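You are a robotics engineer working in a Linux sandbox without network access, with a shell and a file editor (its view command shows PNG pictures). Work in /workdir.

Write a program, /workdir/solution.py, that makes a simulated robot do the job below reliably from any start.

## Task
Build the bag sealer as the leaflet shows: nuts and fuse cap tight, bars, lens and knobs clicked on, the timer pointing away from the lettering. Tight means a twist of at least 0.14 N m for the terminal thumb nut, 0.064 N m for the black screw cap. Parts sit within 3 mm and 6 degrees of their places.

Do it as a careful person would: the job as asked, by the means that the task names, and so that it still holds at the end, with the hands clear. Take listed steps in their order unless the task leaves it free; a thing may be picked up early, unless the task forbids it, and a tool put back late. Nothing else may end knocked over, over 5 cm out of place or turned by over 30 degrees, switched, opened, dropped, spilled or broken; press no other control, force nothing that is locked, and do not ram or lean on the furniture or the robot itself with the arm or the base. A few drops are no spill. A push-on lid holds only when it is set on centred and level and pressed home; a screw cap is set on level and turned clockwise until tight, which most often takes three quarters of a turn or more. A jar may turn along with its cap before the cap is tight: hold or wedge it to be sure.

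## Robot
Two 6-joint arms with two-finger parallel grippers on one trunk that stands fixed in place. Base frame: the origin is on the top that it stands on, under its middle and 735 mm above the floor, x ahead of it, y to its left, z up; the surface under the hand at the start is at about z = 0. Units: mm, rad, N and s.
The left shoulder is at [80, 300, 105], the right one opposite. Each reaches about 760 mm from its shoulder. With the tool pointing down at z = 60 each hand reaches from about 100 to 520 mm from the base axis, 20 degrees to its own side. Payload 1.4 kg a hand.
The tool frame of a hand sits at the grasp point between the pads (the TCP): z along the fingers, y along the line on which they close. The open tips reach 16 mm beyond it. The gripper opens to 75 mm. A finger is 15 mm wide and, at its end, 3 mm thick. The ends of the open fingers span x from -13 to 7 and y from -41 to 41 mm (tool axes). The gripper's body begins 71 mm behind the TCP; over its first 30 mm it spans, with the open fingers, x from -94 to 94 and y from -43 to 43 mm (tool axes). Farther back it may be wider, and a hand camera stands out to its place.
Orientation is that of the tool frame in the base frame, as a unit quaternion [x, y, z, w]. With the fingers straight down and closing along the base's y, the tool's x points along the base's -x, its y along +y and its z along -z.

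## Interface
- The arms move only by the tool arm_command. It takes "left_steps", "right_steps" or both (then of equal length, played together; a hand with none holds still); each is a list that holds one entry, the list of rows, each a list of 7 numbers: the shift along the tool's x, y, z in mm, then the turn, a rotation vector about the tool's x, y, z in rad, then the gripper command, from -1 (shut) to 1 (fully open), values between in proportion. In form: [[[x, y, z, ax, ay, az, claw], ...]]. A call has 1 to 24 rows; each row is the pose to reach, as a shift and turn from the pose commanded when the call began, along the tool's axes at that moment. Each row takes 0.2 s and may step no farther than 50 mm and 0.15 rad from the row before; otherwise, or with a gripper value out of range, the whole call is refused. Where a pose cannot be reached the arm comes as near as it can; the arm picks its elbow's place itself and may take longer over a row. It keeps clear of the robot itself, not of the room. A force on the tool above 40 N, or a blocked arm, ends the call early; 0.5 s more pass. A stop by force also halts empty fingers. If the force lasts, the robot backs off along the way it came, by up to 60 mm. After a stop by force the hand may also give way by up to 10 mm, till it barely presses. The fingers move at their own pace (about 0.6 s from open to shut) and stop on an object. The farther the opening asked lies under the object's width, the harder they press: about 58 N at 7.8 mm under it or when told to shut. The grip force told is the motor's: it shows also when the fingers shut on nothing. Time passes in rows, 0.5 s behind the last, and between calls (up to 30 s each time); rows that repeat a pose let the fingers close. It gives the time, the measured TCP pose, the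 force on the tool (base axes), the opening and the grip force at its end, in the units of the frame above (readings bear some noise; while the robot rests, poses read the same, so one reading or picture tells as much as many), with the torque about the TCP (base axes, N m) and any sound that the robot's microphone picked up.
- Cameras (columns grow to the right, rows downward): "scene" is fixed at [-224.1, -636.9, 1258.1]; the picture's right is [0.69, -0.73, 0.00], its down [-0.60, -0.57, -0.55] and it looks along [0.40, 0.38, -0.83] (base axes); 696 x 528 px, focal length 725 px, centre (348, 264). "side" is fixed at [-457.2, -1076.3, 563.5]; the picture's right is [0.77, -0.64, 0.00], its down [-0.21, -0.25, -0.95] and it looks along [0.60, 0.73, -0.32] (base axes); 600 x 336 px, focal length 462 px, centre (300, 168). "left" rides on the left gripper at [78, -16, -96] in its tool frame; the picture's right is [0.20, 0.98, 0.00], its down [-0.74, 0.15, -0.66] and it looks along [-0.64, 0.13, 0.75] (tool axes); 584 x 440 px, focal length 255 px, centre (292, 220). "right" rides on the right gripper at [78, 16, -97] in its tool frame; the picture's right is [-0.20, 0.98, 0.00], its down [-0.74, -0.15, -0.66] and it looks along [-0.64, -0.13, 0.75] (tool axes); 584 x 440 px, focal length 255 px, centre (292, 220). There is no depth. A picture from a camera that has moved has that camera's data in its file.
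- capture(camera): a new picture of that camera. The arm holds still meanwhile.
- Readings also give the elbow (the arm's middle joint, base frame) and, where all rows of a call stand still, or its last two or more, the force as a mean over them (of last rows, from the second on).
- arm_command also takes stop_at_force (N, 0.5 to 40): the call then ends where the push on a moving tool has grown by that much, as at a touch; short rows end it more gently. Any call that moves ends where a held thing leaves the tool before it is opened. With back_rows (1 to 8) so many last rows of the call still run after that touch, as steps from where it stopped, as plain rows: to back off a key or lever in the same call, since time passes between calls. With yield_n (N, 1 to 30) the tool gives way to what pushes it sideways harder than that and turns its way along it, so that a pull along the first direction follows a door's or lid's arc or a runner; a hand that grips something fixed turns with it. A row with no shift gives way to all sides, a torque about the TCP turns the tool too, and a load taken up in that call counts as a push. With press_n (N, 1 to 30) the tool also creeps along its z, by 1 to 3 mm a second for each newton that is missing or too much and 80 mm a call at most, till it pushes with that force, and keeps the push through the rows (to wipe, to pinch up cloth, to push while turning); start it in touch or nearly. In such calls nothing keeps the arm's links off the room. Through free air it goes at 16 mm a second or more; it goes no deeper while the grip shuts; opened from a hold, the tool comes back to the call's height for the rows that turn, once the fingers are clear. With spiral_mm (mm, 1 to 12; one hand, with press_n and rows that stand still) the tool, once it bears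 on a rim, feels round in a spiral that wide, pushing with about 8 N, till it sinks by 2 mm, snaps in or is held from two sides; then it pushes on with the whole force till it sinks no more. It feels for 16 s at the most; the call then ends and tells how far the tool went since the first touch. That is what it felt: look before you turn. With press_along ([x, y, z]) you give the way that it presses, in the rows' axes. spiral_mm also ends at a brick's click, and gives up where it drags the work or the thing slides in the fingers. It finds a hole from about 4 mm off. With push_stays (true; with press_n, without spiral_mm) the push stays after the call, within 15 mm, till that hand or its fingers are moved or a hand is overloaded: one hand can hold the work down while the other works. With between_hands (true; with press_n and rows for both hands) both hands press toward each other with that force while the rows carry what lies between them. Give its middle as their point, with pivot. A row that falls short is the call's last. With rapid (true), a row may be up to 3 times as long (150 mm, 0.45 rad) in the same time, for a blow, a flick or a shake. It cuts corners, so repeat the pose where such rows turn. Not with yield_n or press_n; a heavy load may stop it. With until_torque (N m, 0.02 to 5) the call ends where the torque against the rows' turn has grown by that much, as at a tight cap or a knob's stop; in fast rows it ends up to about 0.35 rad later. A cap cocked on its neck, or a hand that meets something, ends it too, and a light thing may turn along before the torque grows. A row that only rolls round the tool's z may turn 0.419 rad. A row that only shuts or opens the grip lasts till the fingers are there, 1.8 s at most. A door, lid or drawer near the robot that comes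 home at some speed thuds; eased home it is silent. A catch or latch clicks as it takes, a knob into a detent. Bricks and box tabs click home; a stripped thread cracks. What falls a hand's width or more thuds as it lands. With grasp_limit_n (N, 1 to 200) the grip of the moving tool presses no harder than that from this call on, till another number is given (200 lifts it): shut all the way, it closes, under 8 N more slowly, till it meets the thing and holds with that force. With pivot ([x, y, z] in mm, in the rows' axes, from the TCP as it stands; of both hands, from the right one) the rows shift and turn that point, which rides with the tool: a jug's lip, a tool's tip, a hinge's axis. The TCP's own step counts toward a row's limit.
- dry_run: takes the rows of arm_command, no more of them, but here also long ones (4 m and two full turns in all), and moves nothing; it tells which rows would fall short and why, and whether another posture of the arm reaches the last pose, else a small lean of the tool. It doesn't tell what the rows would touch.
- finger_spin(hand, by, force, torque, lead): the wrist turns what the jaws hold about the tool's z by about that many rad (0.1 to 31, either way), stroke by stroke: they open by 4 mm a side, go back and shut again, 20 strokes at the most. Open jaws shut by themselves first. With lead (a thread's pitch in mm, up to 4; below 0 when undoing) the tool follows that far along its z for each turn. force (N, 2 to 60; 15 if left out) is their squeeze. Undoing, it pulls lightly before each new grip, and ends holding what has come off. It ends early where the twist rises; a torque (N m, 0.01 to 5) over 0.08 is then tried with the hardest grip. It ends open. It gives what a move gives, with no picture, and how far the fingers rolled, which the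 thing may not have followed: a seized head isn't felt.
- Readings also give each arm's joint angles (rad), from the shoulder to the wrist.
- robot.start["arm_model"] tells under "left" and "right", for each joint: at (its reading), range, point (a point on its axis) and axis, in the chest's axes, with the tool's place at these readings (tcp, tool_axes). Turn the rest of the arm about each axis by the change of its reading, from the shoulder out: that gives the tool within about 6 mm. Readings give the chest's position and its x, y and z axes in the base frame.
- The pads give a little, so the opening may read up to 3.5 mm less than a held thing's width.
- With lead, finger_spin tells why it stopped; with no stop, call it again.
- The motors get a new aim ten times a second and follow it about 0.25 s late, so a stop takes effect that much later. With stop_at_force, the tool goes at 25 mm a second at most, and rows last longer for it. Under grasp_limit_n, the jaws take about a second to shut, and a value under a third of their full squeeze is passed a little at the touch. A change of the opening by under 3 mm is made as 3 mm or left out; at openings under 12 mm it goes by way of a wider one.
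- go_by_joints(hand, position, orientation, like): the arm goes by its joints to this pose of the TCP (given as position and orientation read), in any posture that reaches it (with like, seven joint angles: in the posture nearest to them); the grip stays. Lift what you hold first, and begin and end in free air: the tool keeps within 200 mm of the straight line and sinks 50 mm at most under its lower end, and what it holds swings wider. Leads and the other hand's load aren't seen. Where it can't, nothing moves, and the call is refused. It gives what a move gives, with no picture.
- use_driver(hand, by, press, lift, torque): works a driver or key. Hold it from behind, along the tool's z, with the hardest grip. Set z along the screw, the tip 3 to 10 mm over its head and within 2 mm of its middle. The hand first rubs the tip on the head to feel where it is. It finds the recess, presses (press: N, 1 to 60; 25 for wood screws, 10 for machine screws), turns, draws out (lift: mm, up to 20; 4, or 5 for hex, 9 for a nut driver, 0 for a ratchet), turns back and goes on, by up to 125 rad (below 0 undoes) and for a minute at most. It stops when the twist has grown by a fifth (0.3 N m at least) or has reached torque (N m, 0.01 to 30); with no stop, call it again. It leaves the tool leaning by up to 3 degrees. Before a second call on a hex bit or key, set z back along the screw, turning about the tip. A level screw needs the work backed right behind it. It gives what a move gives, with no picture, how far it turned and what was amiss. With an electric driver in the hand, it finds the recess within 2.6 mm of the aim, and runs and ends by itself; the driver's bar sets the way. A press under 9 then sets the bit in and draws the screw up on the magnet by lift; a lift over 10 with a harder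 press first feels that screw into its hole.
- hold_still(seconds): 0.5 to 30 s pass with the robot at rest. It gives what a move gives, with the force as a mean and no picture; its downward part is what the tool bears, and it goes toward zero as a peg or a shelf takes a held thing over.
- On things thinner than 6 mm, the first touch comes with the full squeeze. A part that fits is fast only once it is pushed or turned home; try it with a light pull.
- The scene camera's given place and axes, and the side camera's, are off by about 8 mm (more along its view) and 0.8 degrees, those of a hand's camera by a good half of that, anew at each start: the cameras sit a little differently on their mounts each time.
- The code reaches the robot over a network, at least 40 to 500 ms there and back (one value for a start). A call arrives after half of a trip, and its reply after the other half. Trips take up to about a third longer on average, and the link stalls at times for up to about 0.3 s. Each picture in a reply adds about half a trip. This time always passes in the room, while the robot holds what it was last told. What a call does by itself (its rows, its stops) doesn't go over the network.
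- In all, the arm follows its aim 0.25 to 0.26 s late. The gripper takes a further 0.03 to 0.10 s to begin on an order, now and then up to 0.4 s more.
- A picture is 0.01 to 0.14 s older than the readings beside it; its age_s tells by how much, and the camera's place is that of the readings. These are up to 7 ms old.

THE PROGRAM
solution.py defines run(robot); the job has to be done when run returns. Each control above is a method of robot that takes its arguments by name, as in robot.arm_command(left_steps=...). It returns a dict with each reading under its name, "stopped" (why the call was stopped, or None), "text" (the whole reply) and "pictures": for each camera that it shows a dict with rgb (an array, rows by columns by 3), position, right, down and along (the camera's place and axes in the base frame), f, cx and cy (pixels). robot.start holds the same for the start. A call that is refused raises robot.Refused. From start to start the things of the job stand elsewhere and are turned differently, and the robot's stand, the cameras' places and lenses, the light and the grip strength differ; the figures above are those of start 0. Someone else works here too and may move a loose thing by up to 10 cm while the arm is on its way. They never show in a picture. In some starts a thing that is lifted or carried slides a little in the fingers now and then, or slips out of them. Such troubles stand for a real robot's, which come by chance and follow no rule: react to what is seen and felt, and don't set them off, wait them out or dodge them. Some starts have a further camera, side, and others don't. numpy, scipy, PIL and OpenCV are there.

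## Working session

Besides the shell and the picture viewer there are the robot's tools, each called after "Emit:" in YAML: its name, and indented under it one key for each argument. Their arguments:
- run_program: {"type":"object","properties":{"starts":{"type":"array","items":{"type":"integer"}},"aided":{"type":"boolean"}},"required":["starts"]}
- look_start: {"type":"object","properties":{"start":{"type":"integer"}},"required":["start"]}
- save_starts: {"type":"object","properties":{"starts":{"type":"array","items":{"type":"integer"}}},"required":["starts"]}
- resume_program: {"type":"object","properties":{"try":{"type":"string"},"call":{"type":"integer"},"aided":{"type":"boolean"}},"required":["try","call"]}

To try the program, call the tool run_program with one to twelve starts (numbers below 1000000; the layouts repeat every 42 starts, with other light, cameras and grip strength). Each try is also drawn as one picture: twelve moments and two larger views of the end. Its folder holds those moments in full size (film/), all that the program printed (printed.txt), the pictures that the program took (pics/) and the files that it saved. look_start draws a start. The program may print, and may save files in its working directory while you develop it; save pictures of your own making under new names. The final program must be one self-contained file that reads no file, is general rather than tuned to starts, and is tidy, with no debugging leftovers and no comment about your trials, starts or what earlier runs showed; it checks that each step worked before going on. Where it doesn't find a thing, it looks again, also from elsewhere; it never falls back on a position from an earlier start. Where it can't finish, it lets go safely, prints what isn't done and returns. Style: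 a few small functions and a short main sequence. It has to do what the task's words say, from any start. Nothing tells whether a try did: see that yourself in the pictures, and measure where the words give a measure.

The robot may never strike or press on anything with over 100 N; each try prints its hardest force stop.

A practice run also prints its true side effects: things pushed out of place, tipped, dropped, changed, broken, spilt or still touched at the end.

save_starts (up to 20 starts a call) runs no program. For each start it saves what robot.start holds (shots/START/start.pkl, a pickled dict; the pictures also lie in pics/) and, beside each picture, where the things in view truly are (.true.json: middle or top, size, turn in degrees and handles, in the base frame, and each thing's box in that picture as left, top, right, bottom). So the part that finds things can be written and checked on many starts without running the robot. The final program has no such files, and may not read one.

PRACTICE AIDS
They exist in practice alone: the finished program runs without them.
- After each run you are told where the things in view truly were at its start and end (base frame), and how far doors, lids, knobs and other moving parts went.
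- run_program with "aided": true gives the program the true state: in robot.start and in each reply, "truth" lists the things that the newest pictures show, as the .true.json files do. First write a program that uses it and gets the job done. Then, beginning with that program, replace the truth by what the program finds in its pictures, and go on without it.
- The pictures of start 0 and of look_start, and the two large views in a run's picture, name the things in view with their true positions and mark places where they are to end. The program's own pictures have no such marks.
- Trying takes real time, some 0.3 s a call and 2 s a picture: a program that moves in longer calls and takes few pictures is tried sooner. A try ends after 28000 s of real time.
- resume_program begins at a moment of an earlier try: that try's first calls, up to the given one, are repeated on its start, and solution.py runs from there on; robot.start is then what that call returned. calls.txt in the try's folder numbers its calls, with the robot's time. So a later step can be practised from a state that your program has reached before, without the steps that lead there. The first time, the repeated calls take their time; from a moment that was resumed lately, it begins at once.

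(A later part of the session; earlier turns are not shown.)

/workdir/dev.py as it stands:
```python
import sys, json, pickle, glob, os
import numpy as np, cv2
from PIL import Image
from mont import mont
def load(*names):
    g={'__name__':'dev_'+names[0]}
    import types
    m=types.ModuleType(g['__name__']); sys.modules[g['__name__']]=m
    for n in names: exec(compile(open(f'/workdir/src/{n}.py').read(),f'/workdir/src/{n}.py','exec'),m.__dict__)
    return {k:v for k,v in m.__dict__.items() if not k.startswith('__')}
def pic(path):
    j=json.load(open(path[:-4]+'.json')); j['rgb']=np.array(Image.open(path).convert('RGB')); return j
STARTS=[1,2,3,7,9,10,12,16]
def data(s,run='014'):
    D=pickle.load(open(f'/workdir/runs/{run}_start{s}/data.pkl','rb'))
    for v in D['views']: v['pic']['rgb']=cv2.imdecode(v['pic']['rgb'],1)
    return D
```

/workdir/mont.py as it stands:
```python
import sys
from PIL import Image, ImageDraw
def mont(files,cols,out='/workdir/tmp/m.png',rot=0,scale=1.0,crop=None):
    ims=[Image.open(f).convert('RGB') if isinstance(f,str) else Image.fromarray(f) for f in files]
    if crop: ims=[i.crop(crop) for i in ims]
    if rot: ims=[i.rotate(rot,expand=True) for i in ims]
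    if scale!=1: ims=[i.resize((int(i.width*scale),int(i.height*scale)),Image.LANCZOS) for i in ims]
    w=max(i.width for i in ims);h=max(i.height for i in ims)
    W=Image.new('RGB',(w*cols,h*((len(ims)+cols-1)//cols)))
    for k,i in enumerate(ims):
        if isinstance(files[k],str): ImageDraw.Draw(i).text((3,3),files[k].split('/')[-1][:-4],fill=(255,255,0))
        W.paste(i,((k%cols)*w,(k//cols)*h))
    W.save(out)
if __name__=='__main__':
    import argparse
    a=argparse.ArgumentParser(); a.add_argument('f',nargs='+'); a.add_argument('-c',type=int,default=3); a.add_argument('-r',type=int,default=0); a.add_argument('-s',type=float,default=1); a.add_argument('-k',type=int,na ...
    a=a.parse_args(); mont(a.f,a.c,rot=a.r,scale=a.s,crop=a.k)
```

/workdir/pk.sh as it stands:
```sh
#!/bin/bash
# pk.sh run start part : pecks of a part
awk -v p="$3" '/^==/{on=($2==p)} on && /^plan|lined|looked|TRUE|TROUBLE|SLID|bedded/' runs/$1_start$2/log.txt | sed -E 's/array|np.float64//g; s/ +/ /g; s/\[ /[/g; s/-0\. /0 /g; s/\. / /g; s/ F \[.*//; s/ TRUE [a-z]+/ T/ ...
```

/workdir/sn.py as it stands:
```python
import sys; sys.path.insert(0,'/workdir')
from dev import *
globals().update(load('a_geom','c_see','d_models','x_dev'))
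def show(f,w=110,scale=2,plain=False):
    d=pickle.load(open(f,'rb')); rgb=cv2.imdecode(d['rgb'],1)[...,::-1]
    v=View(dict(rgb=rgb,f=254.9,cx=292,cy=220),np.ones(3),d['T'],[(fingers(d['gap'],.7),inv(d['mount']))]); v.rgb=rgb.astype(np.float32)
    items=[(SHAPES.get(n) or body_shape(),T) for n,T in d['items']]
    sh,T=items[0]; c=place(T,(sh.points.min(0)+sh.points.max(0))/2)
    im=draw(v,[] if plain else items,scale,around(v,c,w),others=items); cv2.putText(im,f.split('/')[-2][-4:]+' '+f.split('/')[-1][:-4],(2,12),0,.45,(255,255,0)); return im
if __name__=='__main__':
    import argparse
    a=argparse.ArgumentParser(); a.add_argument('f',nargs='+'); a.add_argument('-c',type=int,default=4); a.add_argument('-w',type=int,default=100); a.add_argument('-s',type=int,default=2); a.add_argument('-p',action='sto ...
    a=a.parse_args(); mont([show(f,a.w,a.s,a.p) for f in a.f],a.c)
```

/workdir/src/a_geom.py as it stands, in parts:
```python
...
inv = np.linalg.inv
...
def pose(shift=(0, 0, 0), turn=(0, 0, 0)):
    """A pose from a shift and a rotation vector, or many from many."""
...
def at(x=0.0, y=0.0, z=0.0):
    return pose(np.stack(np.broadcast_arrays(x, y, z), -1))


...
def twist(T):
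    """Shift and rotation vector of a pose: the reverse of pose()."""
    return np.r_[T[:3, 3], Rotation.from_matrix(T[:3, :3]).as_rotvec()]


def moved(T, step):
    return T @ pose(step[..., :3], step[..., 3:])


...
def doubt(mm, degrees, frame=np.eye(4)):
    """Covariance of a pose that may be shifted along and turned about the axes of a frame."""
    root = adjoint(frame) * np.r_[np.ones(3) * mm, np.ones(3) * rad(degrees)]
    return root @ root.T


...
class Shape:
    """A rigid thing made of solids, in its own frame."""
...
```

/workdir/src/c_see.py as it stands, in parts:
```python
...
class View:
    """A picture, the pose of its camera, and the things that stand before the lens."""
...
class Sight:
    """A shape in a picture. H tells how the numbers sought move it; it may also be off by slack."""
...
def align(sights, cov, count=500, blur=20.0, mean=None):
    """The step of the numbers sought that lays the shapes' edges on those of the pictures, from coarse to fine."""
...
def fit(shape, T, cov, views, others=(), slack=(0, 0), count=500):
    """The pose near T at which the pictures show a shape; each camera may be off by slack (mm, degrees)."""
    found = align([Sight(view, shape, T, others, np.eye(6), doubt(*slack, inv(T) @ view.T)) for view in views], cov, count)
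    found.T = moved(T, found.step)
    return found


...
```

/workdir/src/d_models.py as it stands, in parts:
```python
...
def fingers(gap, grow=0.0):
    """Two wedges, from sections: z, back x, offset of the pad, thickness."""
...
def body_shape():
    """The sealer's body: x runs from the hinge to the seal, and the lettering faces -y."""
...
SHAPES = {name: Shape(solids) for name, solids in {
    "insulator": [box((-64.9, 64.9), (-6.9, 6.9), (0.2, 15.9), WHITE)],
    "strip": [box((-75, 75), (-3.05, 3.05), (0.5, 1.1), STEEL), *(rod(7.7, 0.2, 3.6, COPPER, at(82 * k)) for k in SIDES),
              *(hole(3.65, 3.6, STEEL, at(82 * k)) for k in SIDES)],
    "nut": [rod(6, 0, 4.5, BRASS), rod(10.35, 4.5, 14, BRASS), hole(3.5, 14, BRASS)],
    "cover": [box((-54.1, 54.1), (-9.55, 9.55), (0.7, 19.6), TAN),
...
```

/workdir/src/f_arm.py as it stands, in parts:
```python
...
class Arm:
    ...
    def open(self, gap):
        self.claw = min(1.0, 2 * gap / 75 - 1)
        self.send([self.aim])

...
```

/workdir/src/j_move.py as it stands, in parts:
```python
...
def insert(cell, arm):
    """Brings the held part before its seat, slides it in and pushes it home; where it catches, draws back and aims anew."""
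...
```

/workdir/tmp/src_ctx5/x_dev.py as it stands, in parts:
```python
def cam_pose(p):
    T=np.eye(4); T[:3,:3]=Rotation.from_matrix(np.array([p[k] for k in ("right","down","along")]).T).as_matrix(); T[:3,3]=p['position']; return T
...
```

```bash
cd /workdir && for a in "11 lens" "17 spring" "21 strip" "22 cap" "13 lens"; do echo "# $a"; ./pk.sh 028 $a 135 | grep -v '^$' | head -13; done
```

```text
# 11 lens
plan lens left [0 0 7.5] tilt 0.0 inset 11 |
 lined [-0.1 0.5 15.2] tilt 1.5 | looked [0.2 0 2 ] tilt 0.3 | T [-0.3, -0.8, 1.9], 1, 128.0 |
 lined [0.2 0.6 14.8] tilt 0.3 | looked [0.2 -0.2 2.1] tilt 0.3 | T [-0.3, -0.8, 1.9], 1, 128.0 |
 lined [-0.2 0.7 14 ] tilt 0.2 | looked [0.1 -0.3 2.1] tilt 0.1 | T [-0.3, -0.8, 1.9], 0, 128.0 |
 lined [-0.3 0.8 14.4] tilt 0.4 | looked [0.2 -0.1 2.2] tilt 0.5 | T [-0.3, -0.8, 1.9], 1, 128.0 |
 lined [-0.3 0.9 15.2] tilt 0.6 | looked [0.1 -0.2 2.1] tilt 0.3 | T [-0.3, -0.8, 1.9], 0, 128.0 |
 lined [0.2 0.2 15.9] tilt 0.3 | looked [0.1 -0.4 2 ] tilt 0.3 | T [-0.3, -0.8, 1.9], 0, 128.0 |
 lined [-0.5 0.4 14.3] tilt 0.2 | looked [0.1 -0.4 2.1] tilt 0.1 | T [-0.3, -0.8, 1.9], 0, 128.0 |
 lined [0 0.4 13.9] tilt 0.9 | looked [-0.1 -0.4 2 ] tilt 0.4 | T [-1.3, -0.8, 1.9], 0, 128.0 |
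TROUBLE the lens does not go in |
plan lens right [0 0 7.5] tilt -15.0 inset 13 |
 lined [0.7 0.4 14.7] tilt 0.6 | looked [0 0 2.5] tilt 0.2 | T [-0.3, -0.8, 2.9], 2, 112.0 | T [-0.3, 0.2, -0.1], 0, 110.0 |
# 17 spring
plan spring left [0 0 31] tilt 30.0 inset 11 |
plan spring left [0 0 31] tilt 30.0 inset 7 |
 lined [0.3 -0.4 21.6] tilt 1.0 | looked [3.2 0 8.5] tilt 0.9 | T [-2 , 0 , 11.5], 2, -120.0 |
 lined [0.4 -0.5 23.4] tilt 0.8 | looked [0.4 0.1 9.8] tilt 1.8 | T [-2 , 0 , 9.5], 1, -120.0 |
 lined [-0.3 -0.7 23.7] tilt 0.2 | looked [0.5 -0.3 7.3] tilt 0.6 | T [-1 , 0 , 7.5], 0, -120.0 |
 lined [0 -1.1 23 ] tilt 0.8 | looked [0.6 -0.2 6.8] tilt 0.2 | T [-1 , 0 , 6.5], 0, -120.0 |
 lined [0.3 -0.9 23.1] tilt 0.5 | looked [2.9 -0.1 6.3] tilt 3.3 | T [-1 , 0 , 6.5], 1, -120.0 |
 lined [0.2 -0.6 21.7] tilt 1.1 | looked [3 -0.1 6.1] tilt 3.5 | T [-1 , 0 , 6.5], 1, -120.0 |
 lined [-0.1 -0.6 24.2] tilt 1.1 | looked [3 -0.6 6.4] tilt 3.2 | T [-1 , 0 , 6.5], 0, -121.0 |
 lined [0.3 -0.5 21.2] tilt 0.9 | looked [-6.4 -1.5 17.9] tilt 2.8 | T [5 , 0 , 18.5], 1, -121.0 |
TROUBLE the spring does not go in |
plan spring right [0 0 31] tilt -45.0 inset 11 |
plan spring left [0 0 31] tilt 45.0 inset 11 |
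# 21 strip
plan strip left [0 0 0.8] tilt -7.5 inset 11 |
 lined [0.6 -0.1 22.5] tilt 0.4 yaw 0.2 | looked [0.8 0 20.5] tilt 1.0 yaw 0.2 | T [3.6, 0.2, 18.3], 0, -179.0 |
 lined [0.2 -0.3 20.6] tilt 0.5 yaw -0.0 | looked [1 0.7 18.5] tilt 0.7 yaw -0.2 | T [3.8, 1.2, 18.3], 0, -180.0 |
 lined [0.3 0 22.3] tilt 0.5 yaw 0.1 | looked [0.2 -0.3 19.6] tilt 0.5 yaw 0.1 | T [3.6, 0.2, 18.3], 0, -179.0 |
 lined [-0.1 0 22 ] tilt 0.7 yaw 0.1 | looked [2 0.1 20.3] tilt 0.7 yaw 0.3 | T [4.8, 1 , 18.3], 0, -179.0 |
 lined [0.1 0.1 20.5] tilt 1.8 yaw -0.1 | looked [-2.5 0.2 7.5] tilt 0.4 yaw 0.2 | T [0.7, 0.9, 6.3], 1, -179.0 | T [0.7, 0.9, 0.3], 0,
# 22 cap
plan cap right [0 0 20] tilt 90.0 inset 11 |
TROUBLE the cap is not where it was |
plan cap right [0 0 20] tilt -90.0 inset 11 |
plan cap right [0 0 20] tilt 75.0 inset 13 | T [-221.6, -172.2, -64.1], 90, 44.0 |
plan cap right [0 0 20] tilt 52.5 inset 11 |
 lined [0.1 0.5 30.5] tilt 0.9 | looked [-2.1 -1.3 17.8] tilt 1.3 | T [0.8, 2.3, 14.9], 1, -123.0 | SLID 0.23 [2.7 0.4 -3.5 1.2 2.6 0.6
 lined [-0.2 0.3 30.9] tilt 1.4 | looked [0.3 0.1 12 ] tilt 0.9 | T [0.3, 0.1, 4.9], 6, -125.0 |
 lined [-0.1 -0.1 32.2] tilt 1.1 | looked [0.3 0.2 12.3] tilt 1.0 | T [0.3, 0.1, 4.9], 6, -125.0 |
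 lined [-0.5 -0.1 33 ] tilt 1.1 | looked [0.5 0.2 12.2] tilt 0.6 | T [0.3, 0.1, 4.9], 6, -125.0 |
 lined [0.3 0.2 31.2] tilt 0.9 | looked [0.8 0.3 11.9] tilt 0.4 | T [0.3, 0.1, 4.9], 6, -124.0 |
 lined [0 -0.2 34.1] tilt 0.8 | looked [0.5 0.3 12.1] tilt 0.8 | T [0.3, 0.1, 4.9], 6, -124.0 |
 lined [0.2 -0.3 30 ] tilt 1.7 | looked [1.2 0.6 11.3] tilt 3.8 | T [-0.5, -1.1, 3.9], 0, -123.0 |
 lined [-0.3 0 31.6] tilt 1.9 | looked [3.1 0.4 12.3] tilt 2.0 | T [0.5, -0.9, 3.9], 0, -122.0 |
# 13 lens
plan lens right [0 0 7.5] tilt 0.0 inset 11 |
 lined [-0.1 -0.6 14.4] tilt 1.1 | looked [-0.8 0.1 4.8] tilt 0.6 | T [3.6, 3.2, 8.9], 2, -30.0 | SLID 0.38 [-9.4 0.1 4.7 -0.2 -12.1 -0
 lined [-0.2 -0.7 12.4] tilt 1.8 | looked [0.1 0.4 1 ] tilt 0.7 | T [4.9, 7.4, 17.9], 40, -27.0 |
TROUBLE the lens does not go in |
plan lens right [0 0 7.5] tilt -15.0 inset 13 |
 lined [0.7 0.3 14.4] tilt 0.6 | looked [-0.9 -0.8 6.1] tilt 0.8 | T [4.5, -1.8, 8.9], 1, -31.0 | SLID 0.42 [-13.1 -0.1 7.7 0.2 -8.2 0.
 lined [0.3 0 14.6] tilt 1.0 | looked [-0.2 2 0.7] tilt 0.6 | T [17 , -3.6, 15.9], 39, -40.0 |
TROUBLE the lens does not go in |
plan lens right [0 0 7.5] tilt 15.0 inset 11 |
plan lens right [0 0 7.5] tilt 15.0 inset 11 |
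plan lens right [0 0 7.5] tilt 15.0 inset 11 | SLID 0.47 [-8.5 0.1 8.7 0.1 -5 -0.1] |
 lined [0.1 0.2 14 ] tilt 0.6 | looked [0.5 -0.6 -0.5] tilt 0.7 | T [-5.5, -2.5, 12.9], 4, 121.0 | T [0.2, -0.5, -0.1], 0, 122.0 |
```

```bash
cd /workdir && awk '/== lens/,/== cap/' runs/028_start11/log.txt | grep -E "looked|push|heard|relaxed|gap .* width|see h0" | cut -c1-110 | head -16;  python3 sn.py $(ls runs/028_start13/s*_[pm]_lens.pkl | sed -n '3,6p;8p') $(ls runs/028_start22/s*_m_cap.pkl | sed -n '4p;6p;12p') $(ls runs/028_start11/s*_m_lens.pkl | sed -n '5p') $(ls runs/028_start21/s*_m_strip.pkl | sed -n '1p;4p') $(ls runs/028_start17/s*_m_spring.pkl | sed -n '12p') -w 70 -s 2 -c 4
```

```text
    see h0 [74.4 74.7 71.5] [ 1.9  2.3 -0.3  0.3 -0.1  0.1] miss [ 0.3  1.4 -3.3  0.1 -0.2  0. ]
  gap 14.9 width 15.5 35.0
  looked [0.2 0.  2. ] tilt 0.3  F [0.3 1.1 2.1] gap 14.9
  push 10 [ 2.4 -0.7  1.4] tilt 0.5  F [-0.3 -1.2  8.2] gap 14.9
  push 14 [ 2.1 -0.7  1.1] tilt 0.5  F [-0.5  1.3 13.5] gap 14.9
  push 18 [ 0.5 -0.8  0.7] tilt 0.6  F [-1.1 -0.5 16.8] gap 14.9
  push 22 [ 0.2 -1.   0.3] tilt 0.7  F [ 0.6 -2.  21.4] gap 14.9
  push 26 [ 0.6 -2.8 -2. ] tilt 1.2  F [ 0.9 -1.3 23.6] gap 14.9
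  push 30 [ 1.3 -3.5 -4.3] tilt 1.6  F [ 0.9  0.6 28. ] gap 14.9
  push 34 [ 1.1 -3.6 -4.7] tilt 1.7  F [ 1.4 -2.  31.8] gap 14.9
  push 38 [ 1.1 -3.7 -5.3] tilt 1.8  F [ 1.3 -0.9 36.6] gap 14.9
  relaxed [-0.1 -0.   1.9] tilt 0.3  F [-0.5  0.1  1.2] gap 14.9
  looked [ 0.2 -0.2  2.1] tilt 0.3  F [-0.1 -0.8  0.6] gap 14.9
  push 10 [ 1.8 -0.5  1.9] tilt 0.5  F [0.1 0.1 8.9] gap 14.9
  push 14 [ 1.4 -0.7  1.4] tilt 0.6  F [-1.8  0.3 13.4] gap 14.9
  push 18 [ 0.2 -1.1  1. ] tilt 0.6  F [ 0.5 -0.9 18.1] gap 14.9
```

View /workdir/tmp/m.png

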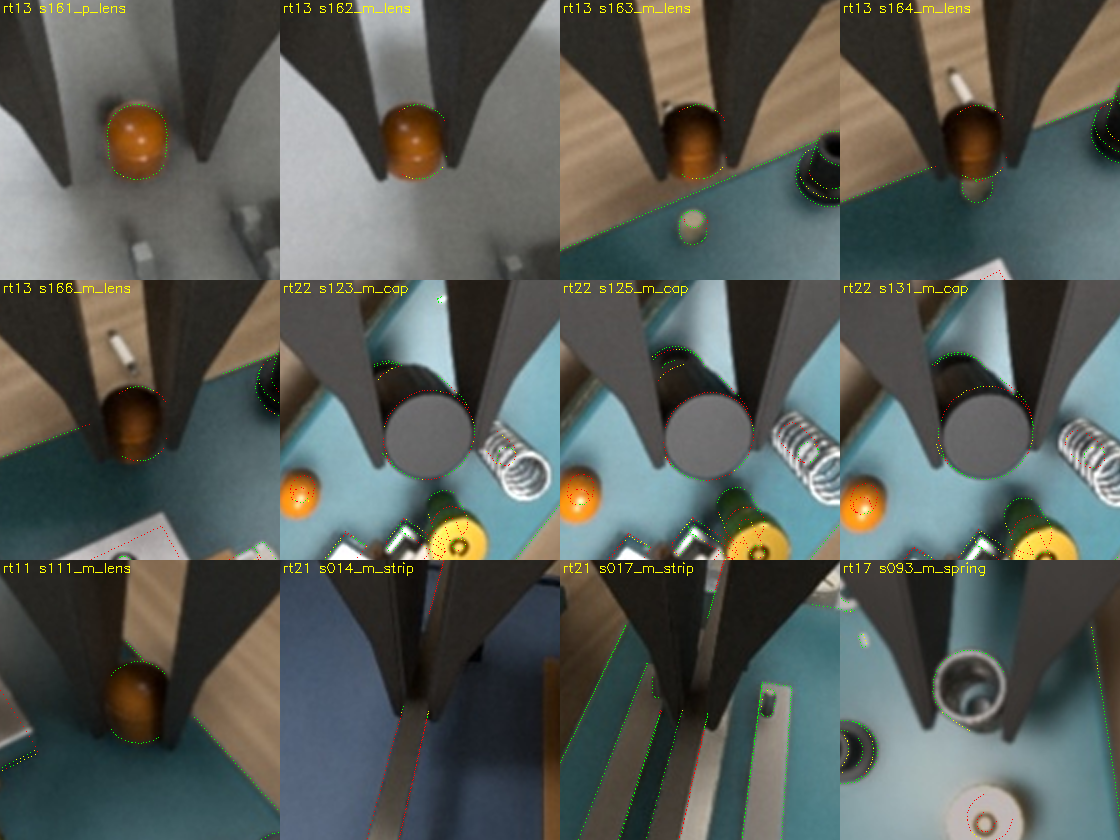

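```bash
cd /workdir && cat > tmp/t7.py <<'EOF'
import sys; sys.path.insert(0,'/workdir')
from dev import *
globals().update(load('a_geom','c_see','d_models','x_dev'))
np.set_printoptions(suppress=True,precision=1,linewidth=200)
def get(f):
    d=pickle.load(open(f,'rb')); rgb=cv2.imdecode(d['rgb'],1)[...,::-1]
    v=View(dict(rgb=rgb,f=254.9,cx=292,cy=220),np.ones(3),d['T'],[]); v.rgb=rgb.astype(np.float32)
    return d,v,[(SHAPES.get(n) or body_shape(),T) for n,T in d['items']]
if __name__=='__main__':
  for s in sys.argv[2:]:
    seen={}
    for f in sorted(glob.glob(f'runs/{sys.argv[1]}_start{s}/s*_[mp]_*.pkl')):
        k=f.split('/')[-1][5:-4]
        if seen.get(k,0)>=2 or k[2:] not in('insulator','nut','cover','bar','fuse','lens','timer'): seen[k]=seen.get(k,0)+1; continue
        seen[k]=seen.get(k,0)+1
        if seen[k]!=2: continue
        d,v,items=get(f); tool=v.T@inv(d['mount']); out=[]
        for half in (0,1):
            F=fingers(d['gap']); S=Shape(F.solids[4*half:4*half+4]); S.crease[:]=False
            r=fit(S,tool,doubt((1.5,1.5,.01),.001),[v],items[:1]+[(Shape(F.solids[4-4*half:8-4*half]),tool)])
            out.append(np.r_[r.step[:2],r.support*100])
        print(s,'L' if d['mount'][1,3]<0 else 'R',k.ljust(12),'%.1f'%d['gap'],*out,'mid y %.2f  gap %+.2f'%((out[0][1]+out[1][1])/2,out[1][1]-out[0][1]))
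EOF
OMP_NUM_THREADS=1 python3 tmp/t7.py 028 13 20 19 | cut -c1-110
```

```text
13 L p_insulator  30.6 [ 0.3 -0.  53.3] [-0.   0.  54.5] mid y 0.00  gap +0.02
13 L m_insulator  13.2 [ 0.4  0.1 55.2] [-0.3  0.1 46.7] mid y 0.10  gap +0.01
13 L p_nut        36.2 [ 0.2 -0.2 51.9] [ 0.5 -0.2 50.9] mid y -0.16  gap -0.02
13 L m_nut        19.2 [ 0.1 -0.1 47.3] [-0.2  0.1 53.7] mid y 0.00  gap +0.29
13 L p_cover      35.0 [ 0.5  0.1 44.3] [-0.   0.1 54.5] mid y 0.08  gap +0.00
13 L m_cover      19.0 [-0.1 -0.1 48. ] [-0.4  0.2 52. ] mid y 0.05  gap +0.37
13 R p_bar        25.0 [-0.3  1.6 55.6] [-0.4  2.9 24.8] mid y 2.26  gap +1.32
13 R m_bar        8.8 [-1.1  1.4 48.3] [ 0.3  1.  13.7] mid y 1.21  gap -0.44
13 R p_fuse       21.8 [-0.1  1.8 56.4] [-0.1  3.2 24.9] mid y 2.51  gap +1.46
13 R m_fuse       5.6 [-0.8  2.  48.4] [-0.4  3.1 41.2] mid y 2.59  gap +1.08
13 R p_timer      43.6 [-0.3  1.  58. ] [-0.2  0.4  9.1] mid y 0.71  gap -0.65
13 R m_timer      26.4 [-0.1  1.7 57.8] [-0.6  0.6 13. ] mid y 1.16  gap -1.12
13 R p_lens       31.6 [-0.3  1.5 58.4] [-0.7  3.2 18.3] mid y 2.36  gap +1.77
13 R m_lens       14.8 [ 0.   2.2 50.8] [-1.1  3.  28.8] mid y 2.59  gap +0.77
20 L p_insulator  30.4 [ 3.5  1.4 28.3] [ 0.5  0.3 38.8] mid y 0.83  gap -1.12
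20 L m_insulator  13.3 [ 3.7  0.3 40.6] [ 0.5  0.7 47. ] mid y 0.50  gap +0.33
19 L p_insulator  30.4 [ 0.2  0.1 54.6] [ 0.1 -0.2 58. ] mid y -0.04  gap -0.32
19 L m_insulator  13.2 [ 0.1 -0.  58.3] [-0.1 -0.1 56.5] mid y -0.04  gap -0.06
19 L p_nut        36.3 [-0.2 -0.2 58.5] [ 0.   0.  49.7] mid y -0.09  gap +0.20
19 L m_nut        19.5 [-0.  -0.1 62.3] [-0.2 -0.  61.2] mid y -0.06  gap +0.07
19 L p_cover      35.3 [ 0.1 -0.  53.4] [ 0.  -0.1 58.2] mid y -0.06  gap -0.08
19 L m_cover      18.8 [-0.  -0.2 58. ] [-0.1 -0.  54.2] mid y -0.10  gap +0.18
19 R p_bar        25.4 [-0.1  0.1 56. ] [-0.1 -0.  60.6] mid y 0.04  gap -0.11
19 R m_bar        8.9 [-0.1  0.  55.6] [ 0.9 -0.3 57.6] mid y -0.13  gap -0.27
19 L p_fuse       21.8 [-0.2 -0.2 46.6] [-0.1 -0.2 55.3] mid y -0.16  gap +0.01
19 L m_fuse       5.6 [ 0.8  0.1 53.3] [-0.5  0.3 52.3] mid y 0.20  gap +0.15
19 R p_timer      43.9 [ 0.1  0.  61.5] [ 0.1 -0.  56.9] mid y 0.01  gap -0.08
19 R m_timer      26.7 [-0.  -0.  57.8] [ 0.2  0.  59.5] mid y 0.01  gap +0.06
19 R p_lens       31.7 [ 0.1 -0.  50.7] [ 0.1  0.1 51.7] mid y 0.03  gap +0.10
19 R m_lens       14.9 [-0.1  0.1 56.7] [ 0.3 -0.1 58.6] mid y -0.01  gap -0.14
```

```bash
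cd /workdir && cat tmp/sv.py; cat > tmp/t8.py <<'EOF'
import sys,time; sys.path.insert(0,'/workdir')
from dev import *
globals().update(load('a_geom','c_see','d_models','x_dev'))
np.set_printoptions(suppress=True,precision=1,linewidth=200)
def views_of(run,s,k):
    side=('left','right')[k]
    S=pickle.load(open(f'shots/{s}/start.pkl','rb')); read=pose(S[side+'_position'],Rotation.from_quat(S[side+'_orientation']).as_rotvec())
    given=inv(read)@cam_pose(S['pictures'][side]); D=pickle.load(open(f'runs/{run}_start{s}/survey1.pkl','rb')); V=[]
    for im,T,mount,sd in D['views']:
        if sd==side:
            rgb=cv2.imdecode(im,1)[...,::-1]; v=View(dict(rgb=rgb,f=S['pictures'][side]['f'],cx=292,cy=220),np.ones(3),given,[]); v.rgb=rgb.astype(np.float32)/.8; V.append(v)
    return V,given,D['arms'][k][1]
if __name__=='__main__':
  for a in sys.argv[1:]:
    run,s=a.split(':')
    for k in (0,1):
        V,given,mount=views_of(run,s,k); F=fingers(75); out=[]; t=time.time()
        for d in [(0,0,0)]+[(x,y,z) for x,y,z in itertools.product((-3,3),(-3,3),(-6,6))]:
            T=given@at(*d)@inv(given)
            r=fit(F,T,doubt((2.5,2.9,6),.4,given),V[::4]); m=inv(r.T)@given; out.append((r.support,twist(inv(given)@m)*[1,1,1,57.3,57.3,57.3]))
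        b=max(out,key=lambda o:o[0])
        print(a,'LR'[k],'%.2f'%out[0][0],out[0][1],'best %.2f'%b[0],b[1],''.join('%d '%(100*o[0]) for o in out),'%.1fs'%(time.time()-t))
EOF
export OMP_NUM_THREADS=1; (python3 tmp/t8.py 028:{11..16} > tmp/o1 &  python3 tmp/t8.py 028:{17..22} > tmp/o2; wait); cat tmp/o1 tmp/o2 | cut -c1-160
```

```text
"""load a survey dump as a Cell"""
import sys,os; sys.path.insert(0,'/workdir'); sys.path.insert(0,'/workdir/tmp')
from dev import *
import time,types
os.makedirs('/tmp/scratch',exist_ok=True); _d=os.getcwd(); os.chdir('/tmp/scratch')
G=load('a_geom','b_kin','c_see','d_models','e_cal','f_arm','g_plan','h_cell','i_find','j_move','k_main','x_log','x_truth','x_dev'); os.chdir(_d)
globals().update(G); M=sys.modules['dev_a_geom']
def verbose(on=True): M.log=print if on else (lambda *a:None)
verbose(False)
def survey(run,s,n=1):
    D=pickle.load(open(f'/workdir/runs/{run}_start{s}/survey{n}.pkl','rb'))
    robot=types.SimpleNamespace(start=pickle.load(open(f'/workdir/shots/{s%42}/start.pkl','rb')))
    c=Cell(robot)
    for a,(fl,m) in zip(c.arms,D['arms']): a.flaws,a.mount=fl,m
    for j,T,m,side in D['views']:
        rgb=cv2.imdecode(j,1)[...,::-1]; v=View(dict(rgb=rgb,f=254.9,cx=292,cy=220),np.ones(3),T,[(fingers(75,.7),inv(m))]); v.rgb=rgb.astype(np.float32)/.8; v.arm=c.arms[side=='right']; c.views.append(v)
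    c.body.T=D['body']; c.rest.T=D['rest']
    for t,T in zip(c.trays,D['trays']): t.T=T
    c.obstacles.append(Thing('leaflet',LEAFLET,D['leaflet']))
    for p,(done,T) in zip(c.parts,D['parts']): p.done,p.T=done,T
    c.truth=D['truth']; c.P={p.name:p for p in c.parts}
    return c
028:11 L 0.51 [-2.5 -1.2  7.4 -0.1 -0.2 -0. ] best 0.54 [-3.  -1.6  8.1 -0.2  0.1 -0. ] 50 44 31 53 28 50 35 53 45  0.8s
028:11 R 0.53 [-2.5  4.3 -0.2 -0.3 -0.  -0.2] best 0.53 [-2.4  4.3 -0.2 -0.3 -0.1 -0.2] 52 53 33 34 33 48 53 38 25  0.7s
028:12 L 0.54 [-0.7  0.   0.4  0.4 -0.   0.1] best 0.55 [-0.4  0.1  0.3  0.4 -0.1  0.2] 54 55 50 46 54 54 41 47 54  0.8s
028:12 R 0.49 [ 3.5  4.2  3.8  0.5  0.2 -0.4] best 0.50 [ 3.5  4.3  3.7  0.5  0.2 -0.4] 49 49 49 47 30 48 27 44 37  0.8s
028:13 L 0.52 [-0.6 -3.  -5.4 -0.2  0.2 -0.1] best 0.53 [-0.5 -3.  -5.5 -0.2  0.2 -0.1] 52 29 52 42 52 52 46 41 52  0.8s
028:13 R 0.35 [ 0.2 -2.6 -1.  -2.5 -1.9 -0.4] best 0.56 [-6.1  2.9  5.3  0.1  0.   0.2] 35 18 34 21 23 56 33 42 35  0.8s
028:14 L 0.54 [-0.9  1.   3.  -0.3  0.2 -0.3] best 0.54 [-1.   1.   3.  -0.3  0.3 -0.3] 53 53 50 39 53 53 39 42 36  0.9s
028:14 R 0.57 [-4.5  1.8 -1.1 -0.3  0.4  0. ] best 0.57 [-4.4  1.8 -1.1 -0.3  0.4  0. ] 56 56 49 41 35 56 56 43 56  0.6s
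028:15 L 0.56 [-3.1 -2.1  1.8  0.2  0.2  0.3] best 0.57 [-2.7 -2.1  1.6  0.3  0.   0.4] 55 34 42 53 56 56 44 56 56  0.7s
028:15 R 0.52 [-0.5 -0.5  5.9  0.2  0.3  0.5] best 0.55 [-0.8 -0.7  6.3  0.2  0.3  0.4] 52 51 35 54 35 54 37 53 54  0.7s
028:16 L 0.59 [  1.1  -2.4 -12.6  -0.2   0.3   0.2] best 0.59 [  1.1  -2.4 -12.6  -0.2   0.3   0.2] 59 29 58 43 52 19 58 37 58  0.6s
028:16 R 0.58 [-4.  -6.6 -5.4 -0.5 -0.1  0.2] best 0.58 [-4.  -6.6 -5.4 -0.5 -0.1  0.2] 58 19 29 32 52 39 39 57 58  0.8s
028:17 L 0.47 [-0.2 -4.3  7.7  0.  -0.6  0.3] best 0.52 [ 0.  -4.2  7.8  0.1 -0.7  0.4] 46 35 23 51 47 41 30 51 35  0.7s
028:17 R 0.55 [ 2.3 -2.2  4.6 -0.3 -0.   0.1] best 0.56 [ 2.6 -2.2  4.7 -0.2 -0.2  0.1] 55 55 42 55 47 44 42 54 55  0.8s
028:18 L 0.51 [ 0.5 -1.2 -6.1  0.2  0.3  0. ] best 0.51 [ 0.6 -1.2 -6.1  0.2  0.3  0. ] 51 28 51 38 51 50 49 38 50  0.8s
028:18 R 0.54 [-1.8  1.8  8.9  0.2  0.2  0.5] best 0.61 [-2.   1.1 10.4  0.2  0.3  0.3] 53 52 36 40 38 60 40 59 23  0.8s
028:19 L 0.56 [ 0.1 -3.1 -3.   0.3 -0.1 -0. ] best 0.56 [ 0.  -3.1 -3.   0.3 -0.  -0. ] 55 31 47 53 55 51 43 55 55  0.8s
028:19 R 0.62 [-1.1 -1.9 -8.  -0.6 -0.8  0.2] best 0.62 [-1.1 -1.9 -8.  -0.6 -0.8  0.2] 62 33 60 44 62 57 61 52 61  0.8s
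028:20 L 0.37 [-5.   0.4  4.3 -1.5  0.9  0.2] best 0.51 [-4.   3.7  0.2 -0.4  0.1 -0.4] 37 34 51 36 26 44 51 37 34  0.7s
028:20 R 0.55 [-2.6 -5.5 -6.1  0.3  0.9 -0.1] best 0.62 [-1.  -6.8 -3.   0.2  0.1 -0.2] 54 28 32 62 54 33 42 61 61  0.7s
028:21 L 0.51 [ 2.5  2.5  6.2 -0.8  0.2 -0.2] best 0.54 [ 3.4  3.   6.4 -0.4 -0.2 -0.2] 51 54 46 47 35 54 32 34 33  0.7s
028:21 R 0.55 [ 1.9 -0.3 -1.2 -0.1 -0.2 -0.3] best 0.55 [ 1.9 -0.3 -1.2 -0.1 -0.2 -0.3] 54 54 46 47 54 33 51 47 54  0.7s
028:22 L 0.55 [ 0.6  2.7 -1.   0.1  0.3 -0.3] best 0.56 [ 0.6  2.7 -1.   0.1  0.3 -0.3] 55 54 55 39 55 55 55 39 36  0.8s
028:22 R 0.45 [ 3.3  4.   5.5 -0.8  0.3 -0.1] best 0.52 [ 4.2  5.1  4.5 -0.4  0.   0.1] 44 51 51 39 21 44 25 28 19  0.8s
```

```bash
cd /workdir && cat > tmp/t9.py <<'EOF'
import sys,time; sys.path.insert(0,'/workdir'); sys.path.insert(0,'/workdir/tmp')
from t8 import *
from t7 import get
def best_mount(V,given,sights):
    cov=doubt((2.5,2.9,6),.4,given)
    def go(d,cov=cov):
        T=d; r=align([Sight(v,F,T,o,np.eye(6),doubt(0,0)) for v,F,o in sights],cov); r.T=moved(T,r.step); return r
    R=[go(given@at(*d)@inv(given)) for d in itertools.product((-4,0,4),(-4,0,4),(-7,0,7))]
    b=max(R,key=lambda r:r.support)
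    for _ in range(2): b=go(b.T,cov/16)
    return b.support,inv(b.T)@given
def resid(snaps,mount):
    out=[]
    for d,v,items in snaps:
        tool=v.T@inv(mount); F=fingers(d['gap']); F.crease[:]=False
        r=fit(F,tool,doubt((1.5,1.5,.01),.001),[v],items[:1]); out.append(np.r_[r.step[:2],100*r.support])
    return np.median(out,0)
for a in sys.argv[1:]:
    run,s=a.split(':'); files=sorted(glob.glob(f'runs/{run}_start{s}/s*_[mp]_*.pkl')); snaps=[[],[]]; names=set()
    for f in files:
        k=f.split('/')[-1][5:-4]
        if k in names or k[2:] not in('insulator','nut','cover','bar','fuse','lens','timer','spring'): continue
        names.add(k); g=get(f); snaps[int(g[0]['mount'][1,3]>0)].append(g)
    for k in (0,1):
        if not snaps[k]: continue
        V,given,mount=views_of(run,s,k); F=fingers(75); S=[(v,F,[]) for v in V[::4]]
        sup,m1=best_mount(V,given,S)
        extra=[]
        for d,v,items in snaps[k][:4]:
            w=View(dict(rgb=v.rgb,f=254.9,cx=292,cy=220),np.ones(3),given,[]); w.rgb=v.rgb
            extra.append((w,fingers(d['gap']),[(items[0][0],given@inv(v.T)@items[0][1])]))
        sup2,m2=best_mount(V,given,S[:3]+extra)
        D=[1,1,1,57.3,57.3,57.3]
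        print(a,'LR'[k],'old',resid(snaps[k],mount),'multi %.2f'%sup,resid(snaps[k],m1),'gaps %.2f'%sup2,resid(snaps[k],m2),twist(inv(given)@m2)*D,'d',twist(inv(m2)@m1)*D)
EOF
export OMP_NUM_THREADS=1; time (python3 tmp/t9.py 028:{11..16} > tmp/o1 &  python3 tmp/t9.py 028:{17..22} > tmp/o2; wait); cat tmp/o1 tmp/o2 | sed 's/  */ /g; s/\[ /[/g' | cut -c1-190
```

```text
028:11 L old [-0.1 0.1 52.1] multi 0.54 [0. -0.1 51.8] gaps 0.53 [0. 0. 52.1] [-2.5 -1.7 8.1 -0.2 -0.1 0. ] d [-0.5 0.1 0. 0.1 0.2 -0.1]
028:11 R old [-0.1 0.1 51.1] multi 0.53 [-0.1 0. 51. ] gaps 0.51 [-0. -0. 51.] [-2.7 4.2 -0.2 -0.4 0. -0.2] d [0.2 0.1 0. 0. -0.1 0. ]
028:12 L old [-0.1 -0. 50.5] multi 0.55 [-0.1 0. 50.6] gaps 0.56 [0. -0. 51.] [-0.9 -0.5 0.8 0.2 0. 0.1] d [0.3 0.7 -0.5 0.3 -0.1 0.1]
028:12 R old [-0.1 -0.2 51.7] multi 0.50 [-0.2 -0.2 51.7] gaps 0.50 [0. -0. 52.4] [4.3 3.6 4.3 0.2 -0.1 -0.3] d [-0.8 0.8 -0.6 0.3 0.3 -0.1]
028:13 L old [0.2 -0.1 50.9] multi 0.53 [0.2 -0.1 50.8] gaps 0.51 [0.1 0. 51. ] [-0.1 -3.1 -5.5 -0.3 -0. -0. ] d [-0.5 0. 0.1 0.1 0.2 -0.1]
028:13 R old [0.1 2.1 39.2] multi 0.56 [-0. 0. 54.9] gaps 0.53 [-0. -0. 54.9] [-6.4 2.8 5.4 0. 0.1 0.2] d [0.2 0.1 -0.1 0.1 -0.1 0. ]
028:14 L old [0.1 -0.1 53.1] multi 0.54 [0.1 -0.1 53.4] gaps 0.54 [0.1 -0. 53.4] [-0.6 0.9 3. -0.4 0.1 -0.2] d [-0.5 0.1 0. 0.1 0.2 -0.1]
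028:14 R old [-0. 0.1 53.4] multi 0.57 [0. 0. 53.] gaps 0.55 [0. 0. 53.1] [-4.5 1.5 -1. -0.5 0.5 0.1] d [0.2 0.3 -0.1 0.1 -0.1 -0.1]
028:15 L old [-0.1 -0. 51.3] multi 0.56 [-0.1 0. 51. ] gaps 0.55 [-0. -0. 51.3] [-2.8 -2.1 1.7 0.3 0.1 0.3] d [0.2 0.1 -0.1 -0. -0.1 0.1]
028:15 R old [-0.1 -0.1 51.7] multi 0.54 [-0. -0.1 52.5] gaps 0.51 [0. -0. 52.8] [-0.3 -1. 6.7 0.1 0.1 0.5] d [-0.5 0.3 -0.3 0.1 0.2 -0.1]
028:16 L old [0.1 -0.1 52.9] multi 0.59 [0.1 -0.2 53.3] gaps 0.57 [0.1 -0. 53.5] [1.9 -2.9 -12.6 -0.5 -0. 0.1] d [-0.8 0.6 -0. 0.3 0.3 0. ]
028:16 R old [-0.2 -0.1 51.9] multi 0.58 [-0.2 -0.1 52.1] gaps 0.55 [-0.2 0. 52.3] [-3.3 -6.8 -5.3 -0.6 -0.3 0.4] d [-0.8 0.1 -0.1 0. 0.3 -0.1]
028:17 L old [0. -0.1 53.3] multi 0.52 [-0. -0.1 53.3] gaps 0.52 [0. 0. 53.3] [0.5 -4.4 7.9 0. -0.9 0.4] d [-0.5 0.2 -0. 0.1 0.2 -0.1]
028:17 R old [-0. -0. 56.4] multi 0.56 [-0. -0. 56.3] gaps 0.56 [0. 0. 56.9] [2.3 -2.3 4.8 -0.3 -0. 0.1] d [-0.3 0. -0.2 -0. 0.1 -0.1]
028:18 L old [0.1 -0. 46.9] multi 0.51 [0.1 -0. 46.9] gaps 0.49 [0.1 0. 46.8] [0.8 -1.2 -6.1 0.2 0.2 0.1] d [-0.4 -0. 0. 0. 0.1 -0.1]
028:18 R old [-0.4 -0.2 56.7] multi 0.61 [-0.1 -0.1 58.6] gaps 0.59 [-0. 0. 59.4] [-1.3 0.8 10.7 0.1 -0. 0.5] d [-0.7 0.2 -0.2 0.1 0.3 -0.1]
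028:19 L old [-0. -0.1 55.6] multi 0.55 [-0. -0.1 55.7] gaps 0.57 [0. -0. 55.4] [0.6 -3.6 -2.9 0.1 -0.2 -0. ] d [-0.3 0.4 -0.1 0.2 0.1 -0. ]
028:19 R old [0. 0. 56.4] multi 0.62 [0. 0. 56.5] gaps 0.61 [0. 0. 56.5] [-1.2 -2.1 -8. -0.7 -0.7 0.3] d [0.2 0.1 -0. 0.1 -0.1 -0. ]
028:20 L old [0.8 0.3 36.5] multi 0.51 [0. -0.1 44.9] gaps 0.49 [0. -0. 44.8] [-3.4 3.6 0.1 -0.4 -0.2 -0.3] d [-0.6 0.1 0.2 0.1 0.2 -0.1]
028:21 L old [-0. -0. 44.5] multi 0.54 [-0.2 0.1 44.5] gaps 0.51 [-0. -0. 44.6] [3.3 2.5 6.7 -0.6 -0.1 -0.2] d [0.5 0.6 -0.4 0.2 -0.2 0.1]
028:21 R old [-0.2 -0.1 59.8] multi 0.55 [-0.1 -0.1 58.9] gaps 0.55 [-0. -0. 59.4] [1.9 -0.4 -1.1 -0.1 -0.2 -0.2] d [-0.8 0.1 -0.3 -0. 0.3 -0.1]
028:22 L old [0.1 -0.1 49.3] multi 0.56 [0.1 -0.1 49.4] gaps 0.54 [0.1 -0. 48.6] [1.1 2.6 -1. 0.1 0.1 -0.3] d [-0.6 0.1 0.1 0.1 0.2 -0.1]
028:22 R old [0. -0.1 52.3] multi 0.52 [-0. -0. 52.9] gaps 0.50 [-0. -0. 52.7] [4.1 5.1 4.5 -0.4 0.1 0.2] d [0. -0. -0.1 -0. -0. -0. ]
real	1m27.191s
user	2m34.867s
sys	0m0.623s
```

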